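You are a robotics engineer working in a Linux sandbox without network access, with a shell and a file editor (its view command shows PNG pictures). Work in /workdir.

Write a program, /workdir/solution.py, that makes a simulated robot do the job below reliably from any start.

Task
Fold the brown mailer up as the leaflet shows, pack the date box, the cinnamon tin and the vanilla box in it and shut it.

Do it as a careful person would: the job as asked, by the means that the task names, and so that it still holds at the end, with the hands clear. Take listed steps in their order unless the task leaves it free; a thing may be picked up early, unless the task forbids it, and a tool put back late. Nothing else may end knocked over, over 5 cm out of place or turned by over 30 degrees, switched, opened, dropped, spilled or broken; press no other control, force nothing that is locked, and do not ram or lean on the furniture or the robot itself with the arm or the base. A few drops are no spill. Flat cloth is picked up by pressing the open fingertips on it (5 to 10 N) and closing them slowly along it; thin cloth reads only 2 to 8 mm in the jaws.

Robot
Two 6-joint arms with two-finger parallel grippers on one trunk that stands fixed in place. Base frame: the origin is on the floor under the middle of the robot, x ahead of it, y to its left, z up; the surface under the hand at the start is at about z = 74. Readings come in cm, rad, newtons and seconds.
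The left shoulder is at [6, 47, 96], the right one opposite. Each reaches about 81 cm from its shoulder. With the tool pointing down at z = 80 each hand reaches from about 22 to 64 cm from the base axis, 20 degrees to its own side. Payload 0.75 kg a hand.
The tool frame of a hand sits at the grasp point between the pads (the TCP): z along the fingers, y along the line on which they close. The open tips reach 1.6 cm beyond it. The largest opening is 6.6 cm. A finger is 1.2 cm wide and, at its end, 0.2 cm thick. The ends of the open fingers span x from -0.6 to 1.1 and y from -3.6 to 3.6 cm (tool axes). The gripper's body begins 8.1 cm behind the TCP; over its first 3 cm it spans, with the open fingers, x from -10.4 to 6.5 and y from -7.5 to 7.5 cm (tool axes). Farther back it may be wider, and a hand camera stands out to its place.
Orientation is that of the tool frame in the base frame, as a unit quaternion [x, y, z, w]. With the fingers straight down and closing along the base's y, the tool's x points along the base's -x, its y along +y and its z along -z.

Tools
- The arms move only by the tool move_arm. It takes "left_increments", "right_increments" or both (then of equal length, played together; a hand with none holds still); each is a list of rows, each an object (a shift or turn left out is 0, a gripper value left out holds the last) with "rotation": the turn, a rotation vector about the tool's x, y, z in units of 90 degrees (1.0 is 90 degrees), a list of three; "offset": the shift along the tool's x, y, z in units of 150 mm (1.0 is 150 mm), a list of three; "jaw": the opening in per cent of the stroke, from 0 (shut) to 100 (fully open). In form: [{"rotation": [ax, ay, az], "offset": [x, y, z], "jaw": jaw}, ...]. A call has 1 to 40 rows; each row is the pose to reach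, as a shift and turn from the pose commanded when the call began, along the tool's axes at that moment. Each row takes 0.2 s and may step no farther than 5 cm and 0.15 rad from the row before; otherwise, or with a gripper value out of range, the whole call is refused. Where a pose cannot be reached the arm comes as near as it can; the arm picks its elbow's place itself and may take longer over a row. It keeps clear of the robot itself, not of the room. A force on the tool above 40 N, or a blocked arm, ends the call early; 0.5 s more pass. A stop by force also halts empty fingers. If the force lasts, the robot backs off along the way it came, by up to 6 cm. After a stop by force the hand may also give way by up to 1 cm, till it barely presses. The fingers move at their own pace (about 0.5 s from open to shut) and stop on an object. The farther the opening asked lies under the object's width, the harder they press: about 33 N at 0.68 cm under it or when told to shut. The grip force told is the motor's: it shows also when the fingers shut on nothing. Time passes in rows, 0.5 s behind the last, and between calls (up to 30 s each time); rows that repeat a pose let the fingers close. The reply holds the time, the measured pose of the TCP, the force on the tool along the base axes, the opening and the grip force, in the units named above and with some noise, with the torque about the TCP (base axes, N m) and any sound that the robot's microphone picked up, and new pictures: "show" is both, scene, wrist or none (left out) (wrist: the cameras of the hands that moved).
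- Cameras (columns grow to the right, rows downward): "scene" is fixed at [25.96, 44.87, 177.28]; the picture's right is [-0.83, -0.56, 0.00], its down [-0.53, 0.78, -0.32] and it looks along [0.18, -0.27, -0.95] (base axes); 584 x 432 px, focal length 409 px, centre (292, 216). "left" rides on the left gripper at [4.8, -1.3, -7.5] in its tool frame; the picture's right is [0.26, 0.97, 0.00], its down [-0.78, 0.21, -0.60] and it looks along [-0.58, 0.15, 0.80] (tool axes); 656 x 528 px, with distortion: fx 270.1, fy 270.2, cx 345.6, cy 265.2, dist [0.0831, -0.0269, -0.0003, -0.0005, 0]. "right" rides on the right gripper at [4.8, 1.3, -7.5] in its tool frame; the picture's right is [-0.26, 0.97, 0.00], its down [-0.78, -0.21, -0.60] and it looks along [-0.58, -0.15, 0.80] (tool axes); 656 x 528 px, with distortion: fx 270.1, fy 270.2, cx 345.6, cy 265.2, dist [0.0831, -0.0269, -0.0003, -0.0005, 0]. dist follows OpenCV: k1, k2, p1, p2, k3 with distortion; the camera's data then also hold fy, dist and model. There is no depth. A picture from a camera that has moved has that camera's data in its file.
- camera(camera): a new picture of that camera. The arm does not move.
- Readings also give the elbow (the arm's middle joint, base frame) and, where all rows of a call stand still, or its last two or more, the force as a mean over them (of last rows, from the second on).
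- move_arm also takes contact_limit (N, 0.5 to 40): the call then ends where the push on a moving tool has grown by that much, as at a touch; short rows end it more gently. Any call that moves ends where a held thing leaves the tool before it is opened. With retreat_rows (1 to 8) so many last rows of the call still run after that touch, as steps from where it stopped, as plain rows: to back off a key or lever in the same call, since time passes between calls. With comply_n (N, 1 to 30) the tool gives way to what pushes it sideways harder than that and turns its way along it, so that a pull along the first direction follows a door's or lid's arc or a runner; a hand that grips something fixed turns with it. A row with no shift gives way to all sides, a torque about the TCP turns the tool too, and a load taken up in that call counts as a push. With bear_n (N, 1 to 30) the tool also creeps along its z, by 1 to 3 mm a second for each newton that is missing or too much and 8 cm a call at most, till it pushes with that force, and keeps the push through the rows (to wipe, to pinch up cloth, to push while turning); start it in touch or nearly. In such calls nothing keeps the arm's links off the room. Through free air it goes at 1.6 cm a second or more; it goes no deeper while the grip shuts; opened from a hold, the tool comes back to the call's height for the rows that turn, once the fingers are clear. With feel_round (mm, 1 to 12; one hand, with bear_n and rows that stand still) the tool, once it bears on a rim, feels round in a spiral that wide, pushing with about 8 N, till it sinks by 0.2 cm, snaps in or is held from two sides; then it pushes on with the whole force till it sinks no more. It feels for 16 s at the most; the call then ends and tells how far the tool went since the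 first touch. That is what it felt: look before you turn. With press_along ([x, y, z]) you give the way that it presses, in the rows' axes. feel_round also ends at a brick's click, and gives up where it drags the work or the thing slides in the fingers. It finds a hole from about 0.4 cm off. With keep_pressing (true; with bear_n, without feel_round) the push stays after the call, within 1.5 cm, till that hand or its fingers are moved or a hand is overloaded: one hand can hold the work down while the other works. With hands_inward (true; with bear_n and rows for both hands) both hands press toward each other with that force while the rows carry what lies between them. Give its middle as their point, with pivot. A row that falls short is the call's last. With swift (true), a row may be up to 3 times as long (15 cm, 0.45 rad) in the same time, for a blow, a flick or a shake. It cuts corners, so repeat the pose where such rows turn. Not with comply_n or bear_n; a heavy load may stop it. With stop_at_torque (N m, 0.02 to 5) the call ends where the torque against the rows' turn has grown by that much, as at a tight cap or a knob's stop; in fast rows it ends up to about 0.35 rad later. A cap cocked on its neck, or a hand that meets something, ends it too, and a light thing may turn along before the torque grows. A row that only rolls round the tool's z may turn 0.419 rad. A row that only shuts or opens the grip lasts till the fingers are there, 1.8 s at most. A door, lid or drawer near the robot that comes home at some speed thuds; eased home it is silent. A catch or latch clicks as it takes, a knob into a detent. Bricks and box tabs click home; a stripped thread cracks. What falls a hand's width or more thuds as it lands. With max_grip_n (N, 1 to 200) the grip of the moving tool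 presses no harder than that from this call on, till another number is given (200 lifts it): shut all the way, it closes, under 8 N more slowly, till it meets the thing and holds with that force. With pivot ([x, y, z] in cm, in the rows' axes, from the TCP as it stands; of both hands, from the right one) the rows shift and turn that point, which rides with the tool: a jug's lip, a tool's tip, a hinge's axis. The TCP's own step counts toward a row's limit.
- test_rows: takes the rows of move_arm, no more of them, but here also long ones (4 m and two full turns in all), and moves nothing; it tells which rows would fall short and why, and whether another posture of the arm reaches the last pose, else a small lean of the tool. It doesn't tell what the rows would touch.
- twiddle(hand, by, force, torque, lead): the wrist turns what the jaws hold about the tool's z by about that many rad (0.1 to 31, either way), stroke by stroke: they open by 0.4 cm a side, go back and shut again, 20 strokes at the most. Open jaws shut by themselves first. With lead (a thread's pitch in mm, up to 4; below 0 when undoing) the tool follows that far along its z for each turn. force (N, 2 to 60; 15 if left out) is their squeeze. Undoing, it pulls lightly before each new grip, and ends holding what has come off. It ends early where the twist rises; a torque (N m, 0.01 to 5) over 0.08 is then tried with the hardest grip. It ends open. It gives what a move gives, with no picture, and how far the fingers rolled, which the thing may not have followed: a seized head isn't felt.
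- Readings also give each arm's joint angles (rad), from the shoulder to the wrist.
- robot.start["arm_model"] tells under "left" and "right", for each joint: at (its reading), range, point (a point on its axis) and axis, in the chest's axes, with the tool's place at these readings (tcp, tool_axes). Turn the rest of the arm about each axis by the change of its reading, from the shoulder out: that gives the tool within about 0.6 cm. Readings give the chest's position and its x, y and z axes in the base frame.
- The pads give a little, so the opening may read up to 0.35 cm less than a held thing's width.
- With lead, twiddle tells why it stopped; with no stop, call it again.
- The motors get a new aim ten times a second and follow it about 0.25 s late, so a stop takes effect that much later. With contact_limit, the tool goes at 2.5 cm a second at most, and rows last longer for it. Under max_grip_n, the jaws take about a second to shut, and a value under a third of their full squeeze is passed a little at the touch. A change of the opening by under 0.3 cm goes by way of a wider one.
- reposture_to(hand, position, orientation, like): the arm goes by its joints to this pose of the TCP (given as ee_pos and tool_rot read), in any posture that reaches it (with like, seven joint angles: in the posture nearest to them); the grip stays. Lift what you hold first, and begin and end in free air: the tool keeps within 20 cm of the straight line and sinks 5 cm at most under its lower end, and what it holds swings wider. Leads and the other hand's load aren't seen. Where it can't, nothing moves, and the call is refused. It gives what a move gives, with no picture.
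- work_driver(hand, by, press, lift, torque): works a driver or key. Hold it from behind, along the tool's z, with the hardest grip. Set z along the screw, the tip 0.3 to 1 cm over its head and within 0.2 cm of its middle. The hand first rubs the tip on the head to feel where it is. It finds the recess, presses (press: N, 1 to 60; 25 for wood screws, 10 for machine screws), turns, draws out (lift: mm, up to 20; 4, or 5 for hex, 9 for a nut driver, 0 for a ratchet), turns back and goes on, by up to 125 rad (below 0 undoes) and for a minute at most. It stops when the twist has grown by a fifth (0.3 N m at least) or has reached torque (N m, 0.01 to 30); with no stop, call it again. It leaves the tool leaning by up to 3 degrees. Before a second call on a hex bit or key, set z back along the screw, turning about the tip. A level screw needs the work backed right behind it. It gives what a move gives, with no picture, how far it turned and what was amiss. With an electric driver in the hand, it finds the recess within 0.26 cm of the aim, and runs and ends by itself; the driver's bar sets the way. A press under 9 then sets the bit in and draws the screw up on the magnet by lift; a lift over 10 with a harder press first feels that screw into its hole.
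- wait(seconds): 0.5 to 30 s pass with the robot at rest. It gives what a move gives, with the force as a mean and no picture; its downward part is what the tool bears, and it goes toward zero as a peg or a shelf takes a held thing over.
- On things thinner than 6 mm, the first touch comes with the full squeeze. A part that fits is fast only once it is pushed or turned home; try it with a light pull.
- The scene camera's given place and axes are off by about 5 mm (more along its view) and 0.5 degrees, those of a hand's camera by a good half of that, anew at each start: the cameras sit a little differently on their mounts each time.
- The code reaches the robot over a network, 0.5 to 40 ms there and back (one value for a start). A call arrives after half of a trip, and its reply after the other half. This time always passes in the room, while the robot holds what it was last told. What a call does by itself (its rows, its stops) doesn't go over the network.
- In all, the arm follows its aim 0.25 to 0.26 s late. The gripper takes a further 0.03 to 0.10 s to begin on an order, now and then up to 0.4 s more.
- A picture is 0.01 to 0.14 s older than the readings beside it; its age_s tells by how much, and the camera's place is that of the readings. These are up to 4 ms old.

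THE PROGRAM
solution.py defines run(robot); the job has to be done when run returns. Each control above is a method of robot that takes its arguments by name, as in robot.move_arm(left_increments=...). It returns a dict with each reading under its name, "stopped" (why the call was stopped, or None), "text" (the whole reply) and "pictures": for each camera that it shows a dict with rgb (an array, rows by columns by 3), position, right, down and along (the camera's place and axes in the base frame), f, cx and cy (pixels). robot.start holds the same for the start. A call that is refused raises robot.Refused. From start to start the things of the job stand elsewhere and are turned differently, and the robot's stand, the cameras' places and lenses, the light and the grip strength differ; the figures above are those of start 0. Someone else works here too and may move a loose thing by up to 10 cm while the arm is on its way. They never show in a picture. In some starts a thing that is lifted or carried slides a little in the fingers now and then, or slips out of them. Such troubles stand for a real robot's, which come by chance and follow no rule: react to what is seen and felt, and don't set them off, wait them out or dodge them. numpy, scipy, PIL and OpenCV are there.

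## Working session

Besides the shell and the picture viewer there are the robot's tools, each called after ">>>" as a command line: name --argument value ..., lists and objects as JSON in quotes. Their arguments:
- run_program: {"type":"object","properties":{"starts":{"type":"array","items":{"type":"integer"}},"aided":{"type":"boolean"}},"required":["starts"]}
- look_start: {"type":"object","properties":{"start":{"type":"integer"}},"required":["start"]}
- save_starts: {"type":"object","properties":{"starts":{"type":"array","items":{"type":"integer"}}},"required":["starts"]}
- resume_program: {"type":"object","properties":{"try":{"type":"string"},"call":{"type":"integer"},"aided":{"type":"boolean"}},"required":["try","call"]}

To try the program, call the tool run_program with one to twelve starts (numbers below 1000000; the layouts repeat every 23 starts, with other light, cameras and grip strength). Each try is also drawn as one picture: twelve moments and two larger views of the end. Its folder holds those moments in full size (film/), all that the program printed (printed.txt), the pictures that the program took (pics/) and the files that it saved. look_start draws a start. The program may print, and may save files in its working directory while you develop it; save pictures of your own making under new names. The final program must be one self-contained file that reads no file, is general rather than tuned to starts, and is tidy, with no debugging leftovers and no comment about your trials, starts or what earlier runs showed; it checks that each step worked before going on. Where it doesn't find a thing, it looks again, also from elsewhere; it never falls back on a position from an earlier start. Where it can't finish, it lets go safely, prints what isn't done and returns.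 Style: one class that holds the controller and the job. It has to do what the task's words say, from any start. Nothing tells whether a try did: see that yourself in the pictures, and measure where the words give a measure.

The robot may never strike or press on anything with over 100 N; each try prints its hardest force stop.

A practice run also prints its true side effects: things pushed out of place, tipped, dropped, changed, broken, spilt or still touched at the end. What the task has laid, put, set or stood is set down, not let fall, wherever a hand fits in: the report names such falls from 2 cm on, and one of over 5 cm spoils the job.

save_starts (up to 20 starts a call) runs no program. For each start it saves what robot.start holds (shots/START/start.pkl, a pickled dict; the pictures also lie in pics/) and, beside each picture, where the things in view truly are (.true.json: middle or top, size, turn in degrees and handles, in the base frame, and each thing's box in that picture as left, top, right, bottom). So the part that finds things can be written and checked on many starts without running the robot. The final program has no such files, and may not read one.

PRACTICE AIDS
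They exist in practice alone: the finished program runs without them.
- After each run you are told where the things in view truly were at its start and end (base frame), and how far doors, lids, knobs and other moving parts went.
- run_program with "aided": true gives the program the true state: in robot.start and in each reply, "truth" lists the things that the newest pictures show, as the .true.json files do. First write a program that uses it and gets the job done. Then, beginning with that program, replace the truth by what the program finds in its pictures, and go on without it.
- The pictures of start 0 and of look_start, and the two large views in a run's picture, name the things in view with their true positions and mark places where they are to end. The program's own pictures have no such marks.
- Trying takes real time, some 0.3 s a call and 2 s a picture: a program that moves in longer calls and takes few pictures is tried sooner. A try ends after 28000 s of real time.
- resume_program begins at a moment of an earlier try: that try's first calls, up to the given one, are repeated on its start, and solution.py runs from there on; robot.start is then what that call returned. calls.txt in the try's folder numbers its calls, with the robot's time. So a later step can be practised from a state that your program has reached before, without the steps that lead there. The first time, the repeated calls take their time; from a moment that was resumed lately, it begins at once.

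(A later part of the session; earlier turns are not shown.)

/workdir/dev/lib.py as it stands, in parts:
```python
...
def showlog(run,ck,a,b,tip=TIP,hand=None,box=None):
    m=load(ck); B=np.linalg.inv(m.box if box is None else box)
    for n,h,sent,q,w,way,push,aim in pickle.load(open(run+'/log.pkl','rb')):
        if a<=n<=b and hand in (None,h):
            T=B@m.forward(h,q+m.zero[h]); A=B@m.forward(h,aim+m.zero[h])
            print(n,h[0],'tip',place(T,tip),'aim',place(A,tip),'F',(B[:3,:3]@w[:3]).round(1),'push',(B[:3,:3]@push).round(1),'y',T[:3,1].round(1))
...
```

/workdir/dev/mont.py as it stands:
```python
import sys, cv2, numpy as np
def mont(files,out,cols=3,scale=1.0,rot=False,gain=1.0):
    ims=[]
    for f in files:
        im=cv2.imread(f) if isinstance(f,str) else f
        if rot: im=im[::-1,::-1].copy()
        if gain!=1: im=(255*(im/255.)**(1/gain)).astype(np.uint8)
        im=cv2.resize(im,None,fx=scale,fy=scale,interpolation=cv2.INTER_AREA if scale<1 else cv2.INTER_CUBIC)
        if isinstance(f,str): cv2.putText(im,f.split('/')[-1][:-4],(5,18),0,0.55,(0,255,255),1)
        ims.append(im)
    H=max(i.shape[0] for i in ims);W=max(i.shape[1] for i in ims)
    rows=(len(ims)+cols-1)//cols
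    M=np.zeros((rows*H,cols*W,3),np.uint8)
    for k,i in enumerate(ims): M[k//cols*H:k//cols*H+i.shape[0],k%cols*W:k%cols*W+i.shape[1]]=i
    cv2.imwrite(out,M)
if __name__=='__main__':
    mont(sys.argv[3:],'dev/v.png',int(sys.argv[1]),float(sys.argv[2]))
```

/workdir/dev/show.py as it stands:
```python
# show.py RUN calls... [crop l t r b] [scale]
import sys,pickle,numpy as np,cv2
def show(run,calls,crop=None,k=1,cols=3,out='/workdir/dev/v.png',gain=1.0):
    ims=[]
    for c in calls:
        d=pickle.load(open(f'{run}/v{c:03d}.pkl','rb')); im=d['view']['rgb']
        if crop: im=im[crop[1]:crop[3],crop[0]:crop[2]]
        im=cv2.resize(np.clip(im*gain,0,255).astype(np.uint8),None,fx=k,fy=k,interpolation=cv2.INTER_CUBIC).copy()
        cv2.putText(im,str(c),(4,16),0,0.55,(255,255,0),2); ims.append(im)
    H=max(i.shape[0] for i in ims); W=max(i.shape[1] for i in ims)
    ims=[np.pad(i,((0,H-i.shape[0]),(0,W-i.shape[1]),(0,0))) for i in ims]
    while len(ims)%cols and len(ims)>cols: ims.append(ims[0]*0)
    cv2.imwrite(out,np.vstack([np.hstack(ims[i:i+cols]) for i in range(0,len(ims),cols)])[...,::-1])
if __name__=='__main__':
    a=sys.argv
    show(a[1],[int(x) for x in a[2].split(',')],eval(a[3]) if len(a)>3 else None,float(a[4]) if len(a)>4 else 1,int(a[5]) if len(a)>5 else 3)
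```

```bash
cd /workdir; ls runs/053_start1/*.pkl | tr '\n' ' '; python3 dev/show.py runs/053_start1 442,456,459,476 None 0.75 2; cd dev; python3 -c "
from lib import *
showlog('../runs/053_start1','../runs/053_start1/ck_flap.pkl',443,460)"
```

```text
runs/053_start1/ck_bent.pkl runs/053_start1/ck_end.pkl runs/053_start1/ck_flap.pkl runs/053_start1/ck_shut.pkl runs/053_start1/ck_tucked.pkl runs/053_start1/log.pkl runs/053_start1/v437.pkl runs/053_start1/v442.pkl runs/053_start1/v456.pkl runs/053_start1/v459.pkl runs/053_start1/v460.pkl runs/053_start1/v462.pkl runs/053_start1/v463.pkl runs/053_start1/v465.pkl runs/053_start1/v466.pkl runs/053_start1/v468.pkl runs/053_start1/v469.pkl runs/053_start1/v471.pkl runs/053_start1/v472.pkl runs/053_start1/v474.pkl runs/053_start1/v475.pkl runs/053_start1/v476.pkl runs/053_start1/v478.pkl runs/053_start1/v480.pkl runs/053_start1/v482.pkl runs/053_start1/v484.pkl runs/053_start1/v487.pkl runs/053_start1/v489.pkl runs/053_start1/v492.pkl runs/053_start1/v493.pkl runs/053_start1/v495.pkl 449 l tip [-0.28 12.59 17.01] aim [ 0.   12.62 17.23] F [ 0.  -0.5 -0.2] push [0. 0. 0.] y [-1.  0.  0.]
450 l tip [-0.02  8.06 15.57] aim [-0.    7.92 15.52] F [-2.5  0.4  1. ] push [0. 0. 0.] y [-1. -0.  0.]
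453 r tip [-1.09  1.   27.9 ] aim [-0.65  0.77 27.7 ] F [-1.  -1.6  0.6] push [0. 0. 0.] y [-1.   0.2 -0. ]
454 r tip [-0.08  3.41 22.87] aim [ 0.    3.44 23.24] F [2.  6.4 1.1] push [0. 0. 0.] y [-1.   0.2 -0. ]
455 r tip [-0.27  1.73 18.83] aim [ 0.    1.58 18.62] F [-1.5 -0.3  5.2] push [ 0.   0.7 -2.4] y [-1.   0.2 -0. ]
457 l tip [ 0.04  6.49 15.51] aim [ 0.    6.42 15.5 ] F [-1.8  1.2  1.3] push [0. 0. 0.] y [-1. -0. -0.]
458 l tip [-0.27  3.85 14.93] aim [ 0.    4.11 15.22] F [ 0.1  1.6 -1.6] push [-0.  -2.9 -0.9] y [-1.  0.  0.]
458 r tip [-0.25 -1.01 17.35] aim [-0.   -1.21 16.63] F [0.2 0.  3.9] push [ 0.   1.4 -2.1] y [-1.   0.2 -0. ]
```

View /workdir/dev/v.png

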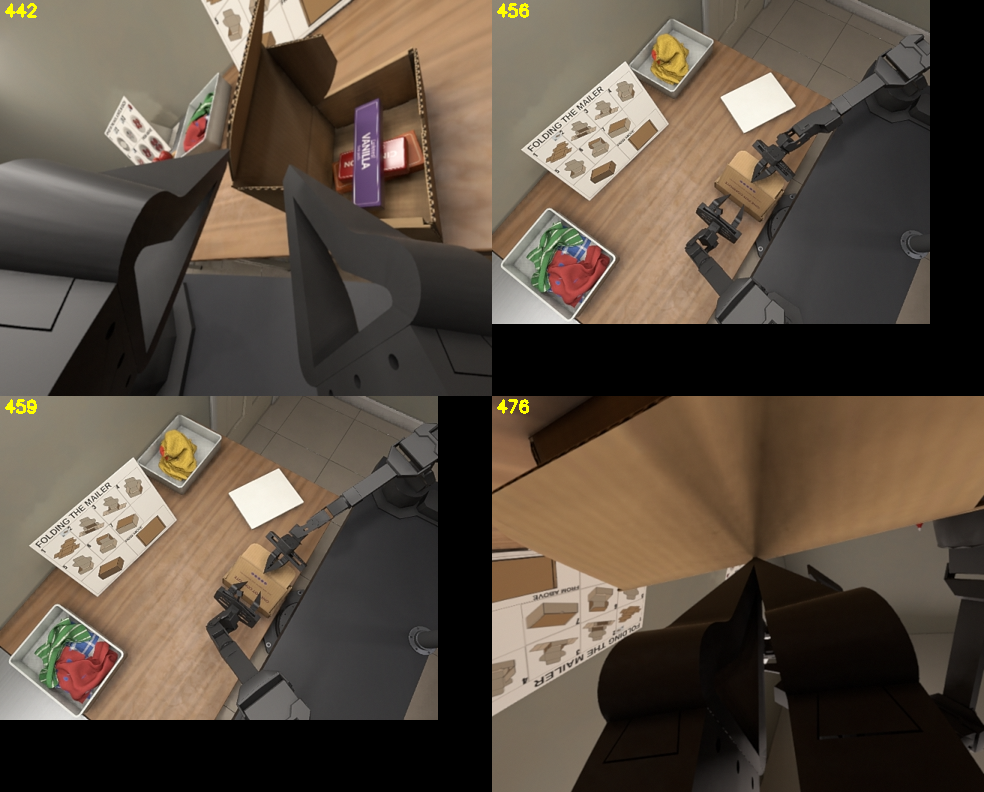

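```bash
cd /workdir; wc -l src/*.py dev/*.py; ls runs | tail -8
```

```text
   207 src/p0_head.py
   153 src/p1_arm.py
   147 src/p2_see.py
   186 src/p3_way.py
   181 src/p5_fold.py
   121 src/p6_work.py
   166 src/p7_job.py
     8 dev/a.py
     8 dev/b.py
    41 dev/base0.py
    21 dev/base1.py
    11 dev/build.py
    19 dev/c.py
    22 dev/cal1.py
    29 dev/cal2.py
    21 dev/e1.py
     9 dev/e10.py
    17 dev/e11.py
    12 dev/e12.py
    23 dev/e13.py
    11 dev/e14.py
    15 dev/e15.py
    16 dev/e16.py
    21 dev/e17.py
    16 dev/e18.py
    22 dev/e19.py
    22 dev/e2.py
    16 dev/e20.py
    10 dev/e21.py
    19 dev/e22.py
    17 dev/e23.py
     5 dev/e24.py
    11 dev/e25.py
    14 dev/e26.py
    15 dev/e27.py
    24 dev/e28.py
    13 dev/e29.py
    19 dev/e3.py
     6 dev/e4.py
    20 dev/e5.py
    12 dev/e6.py
    22 dev/e7.py
     8 dev/e8.py
    10 dev/e9.py
    42 dev/flatfit.py
    26 dev/geo.py
    71 dev/harness.py
    18 dev/k2.py
    26 dev/kin.py
    21 dev/lag.py
    17 dev/lay.py
    86 dev/lib.py
    28 dev/misc1.py
    17 dev/mont.py
    16 dev/show.py
    17 dev/stiff.py
     9 dev/t1.py
     4 dev/t10.py
    15 dev/t11.py
     7 dev/t2.py
    21 dev/t3.py
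    13 dev/t4.py
    25 dev/t5.py
    12 dev/t6.py
    16 dev/t7.py
    23 dev/t8.py
    21 dev/t9.py
    35 dev/tips.py
  2352 total
046_start1
047_start1
048_start1
049_start1
050_start1
051_start1
052_start1
053_start1
```

```bash
cd /workdir; cat src/p0_head.py src/p1_arm.py
```

```text
"""Folds a roll-end mailer from its flat blank, packs three goods in it and shuts it.

Lengths are in cm and poses are 4 x 4 matrices. The mailer's frame lies on the table under the middle of
its floor: u runs to its right, v toward its lid.
"""
import contextlib
import itertools

import cv2
import numpy as np
from scipy.ndimage import map_coordinates
from scipy.optimize import least_squares
from scipy.spatial import ConvexHull, cKDTree
from scipy.spatial.distance import cdist
from scipy.spatial.transform import Rotation

HANDS = ("left", "right")
SIDE = {"left": -1, "right": 1}
OTHER = {"left": "right", "right": "left"}
TABLE = 74.0
STAND_FRONT, STAND_BOTTOM, STAND_TOP = 17.7, 77.1, 83.5
UP = np.array([0.0, 0.0, 1.0])

# The arm: links, joint ranges, stiffness (N m per rad) and friction (rad); sag and further friction
# grow with the lever (cm) that the hand's weight has on a joint.
UPPER_ARM, FOREARM, HAND_LENGTH = np.array([5.956, 0.0, 30.0]), 30.0, 19.97
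LOW = np.array([-3.0, -1.77, 0.35, -3.0, -1.79, -3.0])
HIGH = np.array([3.0, 1.19, 3.05, 3.0, 2.15, 3.0])
STIFFNESS = np.array([70.0, 240.0, 240.0, 60.0, 110.0, 50.0])
FRICTION = np.radians([0.22, 0.12, 0.26, 0.15, 0.08, 0.25])
SAG_PER_LEVER, FRICTION_PER_LEVER = np.radians(0.021), np.radians(0.008)
STROKE = 6.6
OVERBEND, CREASE = 110, 175
TIP = np.array([0.4, 0.0, 1.6])

# The outline of the open fingers' ends as the left hand's camera sees it, in the plane of the tips.
FINGER_OUTLINES = ([(-1.37, -3.78), (-0.12, -3.33), (0.92, -3.33), (0.59, -4.28)],
                   [(0.59, 4.53), (0.89, 3.28), (-0.12, 3.28), (-1.44, 4.16)])

# The goods in the order of stacking, with their sizes, and the tilt of the hand that packs them.
GOODS = {"date box": (10.5, 5.0, 1.7), "cinnamon tin": (8.0, 4.5, 1.6), "vanilla box": (15.0, 3.0, 1.6)}
PACKING_TILT = 28

# The blank: the right half of its outline, and its panels as parent, crease point, outward way and shape.
CARD = 0.3
HALF_OUTLINE = [(1.3, -13.45), (10, -13.45), (10.1, -13.3), (13.4, -13.15), (15.75, -11.7), (15.75, -6.65),
                (15.5, -6.45), (15.5, -6.15), (17.63, -6.15), (17.63, -5.85), (25.5, -5.55), (25.5, 5.55),
                (17.63, 5.85), (17.63, 6.15), (15.5, 6.15), (15.5, 6.45), (15.75, 6.65), (15.75, 11.7),
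                (13.4, 13.15), (10, 13.35), (9.3, 13.6), (10.5, 13.9), (12, 14.8), (14, 16.7), (15.65, 18.9),
                (15.65, 22.5), (9.3, 24.8), (9.3, 25.39), (8.8, 25.39), (8.8, 30.4), (8.3, 31.65), (7, 32.2),
                (0, 32.2)]
PANELS = {
    "floor": (None, (0, 0), (1, 0), [(-10.32, -6.15), (10.32, -6.15), (10.32, 6.15), (-10.32, 6.15)]),
    "front": ("floor", (0, -6.15), (0, -1), [(-10, -13.45), (10, -13.45), (10, -6.15), (-10, -6.15)]),
    "back": ("floor", (0, 6.15), (0, 1), [(-10, 6.15), (10, 6.15), (10, 13.48), (-10, 13.48)]),
    "lid": ("back", (0, 13.48), (0, 1), [(-9.3, 13.48), (9.3, 13.48), (9.3, 25.39), (-9.3, 25.39)]),
    "flap": ("lid", (0, 25.39), (0, 1), [(-8.8, 25.39), (8.8, 25.39), (8.8, 30.4), (8.3, 31.65), (7, 32.2),
                                         (-7, 32.2), (-8.3, 31.65), (-8.8, 30.4)]),
}
SIDE_PANELS = {
    "front ear": ("front", 10.0, [(10, -13.3), (13.4, -13.15), (15.75, -11.7), (15.75, -6.5), (10, -6.45)]),
    "back ear": ("back", 10.0, [(10, 6.45), (15.75, 6.5), (15.75, 11.7), (13.4, 13.15), (10, 13.3)]),
    "outer": ("floor", 10.32, [(10.32, -6.15), (17.63, -6.15), (17.63, 6.15), (10.32, 6.15)]),
    "top": ("outer", 17.63, [(17.63, -5.85), (18.31, -5.85), (18.31, 5.85), (17.63, 5.85)]),
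    "inner": ("top", 18.31, [(18.31, -5.85), (25.5, -5.55), (25.5, 5.55), (18.31, 5.85)]),
    "wing": ("lid", 9.17, [(9.17, 13.6), (10.5, 13.9), (12, 14.8), (14, 16.7), (15.65, 18.9), (15.65, 22.5),
                           (9.17, 24.8)]),
}
PANELS.update({
    f"{side} {name}": (f"{side} {parent}" if parent in SIDE_PANELS else parent, (sign * crease, 0), (sign, 0),
                       [(sign * u, v) for u, v in shape[::sign]])
    for side, sign in SIDE.items() for name, (parent, crease, shape) in SIDE_PANELS.items()})


def unit(vector):
    vector = np.asarray(vector, float)
    return vector / np.linalg.norm(vector, axis=-1, keepdims=True)


def pose(rotation=np.eye(3), position=(0, 0, 0)):
    matrix = np.eye(4)
    matrix[:3, :3], matrix[:3, 3] = rotation, position
    return matrix


def turn(axis, degrees, point=(0, 0, 0)):
    """The turn about an axis through a point."""
    rotation = Rotation.from_rotvec(unit(axis) * np.radians(degrees)).as_matrix()
    return pose(rotation, point - rotation @ point)


def shift(vector):
    return pose(position=vector)


def nudge(six):
    """The pose given by three shifts and a rotation vector."""
    return pose(Rotation.from_rotvec(six[3:]).as_matrix(), six[:3])


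def on_table(x, y, yaw):
    return nudge(np.array([x, y, TABLE, 0, 0, yaw]))


def place(frame, points):
    return np.asarray(points, float) @ frame[:3, :3].T + frame[:3, 3]


def tool(point, heading, tilt, roll=0.0, tip=TIP):
    """The tool pose with `tip` at `point`: the fingers point `tilt` degrees from straight down toward
    `heading`; without roll they close level, and the camera is on the side that the hand leans to."""
    frame = turn(UP, heading) @ turn((0, 1, 0), 180 - tilt) @ turn(UP, roll)
    return shift(point) @ frame @ shift(-np.asarray(tip))


def between(start, end, step=2.5, angle=0.1):
    """Evenly spaced poses after `start` up to `end`."""
    spin = Rotation.from_matrix(start[:3, :3].T @ end[:3, :3]).as_rotvec()
    way = end[:3, 3] - start[:3, 3]
    count = int(max(np.linalg.norm(way) / step, np.linalg.norm(spin) / angle)) + 1
    return [pose(start[:3, :3] @ Rotation.from_rotvec(spin * part).as_matrix(), start[:3, 3] + way * part)
            for part in np.arange(1, count + 1) / count]


def about_z(angle):
    cos, sin = np.cos(angle), np.sin(angle)
    return np.array([[cos, -sin, 0], [sin, cos, 0], [0, 0, 1]])


def about_y(angle):
    cos, sin = np.cos(angle), np.sin(angle)
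    return np.array([[cos, 0, sin], [0, 1, 0], [-sin, 0, cos]])


def along_edges(corners, step, shortest=1.0):
    """Points along a counter-clockwise line of corners, with the outward normals there."""
    points, normals = [], []
    for a, b in zip(np.array(corners[:-1], float), np.array(corners[1:], float)):
        length = np.linalg.norm(b - a)
        if length >= shortest:
            count = max(round(length / step), 1)
            points += [a + (b - a) * (k + 1) / (count + 1) for k in range(count)]
            normals += [np.array([b[1] - a[1], a[0] - b[0]]) / length] * count
    return np.c_[points, np.zeros(len(points))], np.c_[normals, np.zeros(len(points))]


def panel_frames(folds):
    """Where each panel of the flat blank goes when the creases stand at these angles (degrees)."""
    frames = {None: np.eye(4)}
    for name, (parent, crease, way, _) in PANELS.items():
        frames[name] = frames[parent] @ turn((way[1], -way[0], 0), folds.get(name, 0.0), (*crease, CARD / 2))
    return frames


def scatter(shape, step=1.3):
    """Points on the rim and all over the face of a flat panel."""
    rim = along_edges(shape + shape[:1], step, 0.1)[0][:, :2]
    grid = np.mgrid[-27:27:step, -15:33:step].reshape(2, -1).T
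    face = [point for point in grid if cv2.pointPolygonTest(np.float32(shape), tuple(point), False) > 0]
    points = np.vstack([shape, rim, *face])
    return np.c_[points, np.full(len(points), CARD / 2)]


PANEL_POINTS = {name: scatter(panel[3]) for name, panel in PANELS.items()}
PANEL_RIMS = {name: ConvexHull(panel[3]).equations for name, panel in PANELS.items()}


def over_panel(name, points, margin=0.0):
    """Which points of the blank's drawing lie over a panel."""
    return (points[..., :2] @ PANEL_RIMS[name][:, :2].T + PANEL_RIMS[name][:, 2]).max(-1) < margin


def solid(near, far, slices=4):
    """A tapered box between two rectangles (z, x from, x to, y from, y to): points in it, and its planes."""
    points = np.array([(x, y, z) for z, x0, x1, y0, y1 in np.linspace(near, far, slices)
                       for x in np.linspace(x0, x1, 3) for y in np.linspace(y0, y1, 3)])
    return points, np.unique(ConvexHull(points).equations.round(6), axis=0)


# One half of the hand in the tool's frame: a finger (from its pad), the rail, two cameras and the motor.
FINGER, FINE_FINGER = (solid((1.6, -0.12, 0.92, 0, 0.15), (-8.1, -2.2, 2.6, 0, 4.2), slices) for slices in (4, 50))
PALM = [solid((-8.1, -2, 2, -1, 7.5), (-10.5, -2, 2, -1, 7.5)),
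        solid((-7, 3.5, 6.5, -1, 3), (-10, 1, 6.5, -1, 3)),
        solid((-9, -10.4, -4.5, -1, 2.5), (-14.5, -10.4, -1, -1, 2.5)),
        solid((-10.5, -3.3, 3.3, -1, 3.3), (-23, -3.5, 3.5, -1, 3.5))]
ARM_RADIUS = 4.5
NOTHING = np.zeros((0, 4))


def balls(points, radius=0.0):
    return np.c_[points, np.full(len(points), radius)]


def project(view, points):
    """Pixels of points in a view: a picture with its camera's pose under "pose"."""
    local = (np.asarray(points, float) - view["pose"][:3, 3]) @ view["pose"][:3, :3]
    x, y = np.moveaxis(local[..., :2] / np.maximum(local[..., 2:], 1e-3), -1, 0)
    k1, k2 = view.get("dist", (0, 0))[:2]
    square = np.minimum(x * x + y * y, 3.0)
    scale = 1 + k1 * square + k2 * square ** 2
    return np.stack([view["f"] * x * scale + view["cx"], view.get("fy", view["f"]) * y * scale + view["cy"]], -1)


def sample(image, pixels, order=1):
    return map_coordinates(image, [pixels[..., 1], pixels[..., 0]], order=order, output=np.float32)


class MailerPacker:
    """The controller of the two arms, and the job."""

    def __init__(self, robot):
        self.robot = robot
        self.reply = robot.start
        self.shoulder = {hand: np.array([6.0, -47.0 * SIDE[hand], 96.0]) for hand in HANDS}
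        self.zero = {hand: np.zeros(6) for hand in HANDS}
        self.mount = {camera: np.zeros(6) for camera in HANDS + ("scene",)}
        self.aim = {hand: self.joints(hand) for hand in HANDS}
        self.sent = {hand: self.forward(hand, self.aim[hand]) for hand in HANDS}
        self.way = {hand: np.zeros(6) for hand in HANDS}
        self.push = {hand: np.zeros(3) for hand in HANDS}
        self.jaw = {hand: STROKE for hand in HANDS}
        self.box = None
        self.folds = {name: 0.0 for name in PANELS}
        self.clutter = np.zeros((0, 3))

    # ------------------------------------------------------------------------------------- kinematics

    def joints(self, hand):
        """The joint angles as they truly are."""
        return np.delete(self.reply[f"{hand}_joint angles"], 2) + self.zero[hand]

    def links(self, hand, q):
        """The tool's pose, and a point on each joint's axis with that axis."""
        sign, shoulder = SIDE[hand], self.shoulder[hand]
        base = about_z(sign * q[0])
        forearm = base @ about_y(q[1] + q[2])
        fork = forearm @ about_z(sign * q[3])
        flange = fork @ about_y(q[4]) @ about_z(sign * q[5])
        elbow = shoulder + base @ about_y(q[1]) @ UPPER_ARM
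        wrist = elbow + FOREARM * forearm[:, 2]
        points = np.array([shoulder, shoulder, elbow, wrist, wrist, wrist])
        axes = np.array([sign * UP, base[:, 1], base[:, 1], sign * forearm[:, 2], fork[:, 1], sign * flange[:, 2]])
        return pose(flange, wrist + HAND_LENGTH * flange[:, 2]), points, axes

    def forward(self, hand, q):
        return self.links(hand, q)[0]

    def postures(self, hand, target):
        """The two sets of joint angles that give a pose, one for each way of bending the wrist."""
        sign, upper = SIDE[hand], np.linalg.norm(UPPER_ARM)
        crank = np.arctan2(UPPER_ARM[0], UPPER_ARM[2])
        x, y, z = wrist = target[:3, 3] - HAND_LENGTH * target[:3, 2] - self.shoulder[hand]
        bend = np.arccos(np.clip((wrist @ wrist - upper ** 2 - FOREARM ** 2) / (2 * upper * FOREARM), -1, 1))
        lean = np.arctan2(np.hypot(x, y), z) - np.arctan2(FOREARM * np.sin(bend), upper + FOREARM * np.cos(bend))
        swing = np.arctan2(y, x)
        rest = (about_z(swing) @ about_y(lean + bend)).T @ target[:3, :3]
        return [np.array([sign * swing, lean - crank, bend + crank, sign * np.arctan2(k * rest[1, 2], k * rest[0, 2]),
                          k * np.arccos(np.clip(rest[2, 2], -1, 1)), sign * np.arctan2(k * rest[2, 1], -k * rest[2, 0])])
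                for k in (1, -1)]

    def track(self, hand, q, waypoints, step=2.5, angle=0.1):
        """The joint angles along straight lines through the waypoints, starting from `q`."""
        chain, last = [q], self.forward(hand, q)
        for waypoint in waypoints:
            for target in between(last, waypoint, step, angle):
                changes = [(option - chain[-1] + np.pi) % (2 * np.pi) - np.pi for option in self.postures(hand, target)]
                chain.append(chain[-1] + min(changes, key=lambda change: np.abs(change).sum()))
            last = waypoint
        return np.array(chain)

    @staticmethod
    def leeway(chain):
        """How far (rad) a track stays from the joints' limits and from a sudden swing of the wrist."""
        swing = np.abs(np.diff(chain, axis=0)).max(initial=0)
        return min((chain - LOW).min(), (HIGH - chain).min(), 0.7 - swing)

    def here(self, hand):
        """The tool's true pose."""
        return self.forward(hand, self.joints(hand))

    def aimed(self, hand):
        return self.forward(hand, self.aim[hand])

    # ----------------------------------------------------------------------------------------- motion

    def order(self, hand, q, push):
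        """The pose to command so that the soft joints come to `q` and the tool pushes with `push` (N)."""
        frame, points, axes = self.links(hand, q)
        torques = np.cross(axes, place(frame, TIP) - points) @ push / 100
        levers = np.cross(axes, place(frame, (0, 0, -12)) - points) @ -UP
        lag = SAG_PER_LEVER * levers - (FRICTION + FRICTION_PER_LEVER * np.abs(levers)) * self.way[hand]
        return self.forward(hand, q - self.zero[hand] - lag + torques / STIFFNESS)

    def steer(self, hand, q, moving=True):
        """Notes the way that each joint has been moving, which its friction works against."""
        self.way[hand] = np.clip(self.way[hand] + moving * (q - self.aim[hand]) / 0.002, -1, 1)
        self.aim[hand] = q

    def leg(self, hand, last, waypoint, force, jaw, step):
        """The poses and openings to command on a straight way; the push and the opening change evenly."""
        chain, orders = self.track(hand, self.aim[hand], [waypoint], step), [last]
        if (chain < LOW - 0.05).any() or (chain > HIGH + 0.04).any():
            self.resume(hand)
            raise RuntimeError(f"the {hand} hand cannot reach")
        for q, part in zip(chain[1:], np.linspace(self.push[hand], force, len(chain))[1:]):
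            self.steer(hand, q)
            orders += between(orders[-1], self.order(hand, q, part), max(1.5 * step, 1.5), 0.14)
        openings = np.linspace(self.jaw[hand], jaw, len(orders))
        self.push[hand], self.jaw[hand] = np.array(force, float), float(jaw)
        return list(zip(orders, openings))[1:]

    def drive(self, ways, step=2.5, hold=0, **options):
        """Takes one hand, or both in step, through waypoints, each with a push and an opening."""
        orders = {hand: [(self.sent[hand], self.jaw[hand])] for hand in ways}
        for stage in zip(*ways.values()):
            legs = {hand: self.leg(hand, orders[hand][-1][0], *goal, step) for hand, goal in zip(ways, stage)}
            count = max(map(len, legs.values()))
            for hand, leg in legs.items():
                orders[hand] += [leg[k * len(leg) // count] for k in range(count)]
        return self.play({hand: rows[1:] + rows[-1:] * hold for hand, rows in orders.items()}, options)

    def move(self, hand, *waypoints, push=(0, 0, 0), jaw=None, **options):
        jaw = self.jaw[hand] if jaw is None else jaw
        return self.drive({hand: [(frame, push, jaw) for frame in waypoints or [self.aimed(hand)]]}, **options)

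    def play(self, orders, options):
        """Sends poses and openings as rows. Returns why they were stopped, if they were."""
        while any(orders.values()):
            backs, rows = {hand: np.linalg.inv(self.sent[hand]) for hand in orders}, {hand: [] for hand in orders}
            while any(orders.values()) and all(len(part) < 40 and not (part and np.linalg.norm(part[-1]["rotation"]) > 1.6)
                                               for part in rows.values()):
                for hand, part in rows.items():
                    self.sent[hand], opening = orders[hand].pop(0)
                    row = backs[hand] @ self.sent[hand]
                    part.append({"offset": (row[:3, 3] / 15).tolist(), "jaw": float(np.clip(100 * opening / STROKE, 0, 100)),
                                 "rotation": (Rotation.from_matrix(row[:3, :3]).as_rotvec() / (np.pi / 2)).tolist()})
            self.reply = self.robot.move_arm(**{f"{hand}_increments": part for hand, part in rows.items()}, **options)
            if self.reply["stopped"] or "out of reach" in self.reply["text"]:
                for hand in orders:
                    self.resume(hand)
                return self.reply["stopped"] or "out of reach"
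        return None

    def resume(self, hand):
        """After a stop the robot takes the measured pose as its command."""
        self.aim[hand], self.push[hand] = self.joints(hand), np.zeros(3)
        self.sent[hand] = self.forward(hand, self.aim[hand] - self.zero[hand])

    def swing(self, hand, goal):
        """Goes to these joint angles by turning all joints evenly."""
        for q in np.linspace(self.aim[hand], goal, int(np.abs(goal - self.aim[hand]).max() / 1.0) + 2)[1:]:
            self.steer(hand, q)
            self.sent[hand] = target = self.order(hand, q, np.zeros(3))
            self.reply = self.robot.reposture_to(
                hand=hand, position=target[:3, 3].tolist(), like=np.insert(q, 2, 0).tolist(),
                orientation=Rotation.from_matrix(target[:3, :3]).as_quat().tolist())
            if self.reply["stopped"]:
                self.resume(hand)
                raise RuntimeError(f"the {hand} arm was stopped on its way")
```

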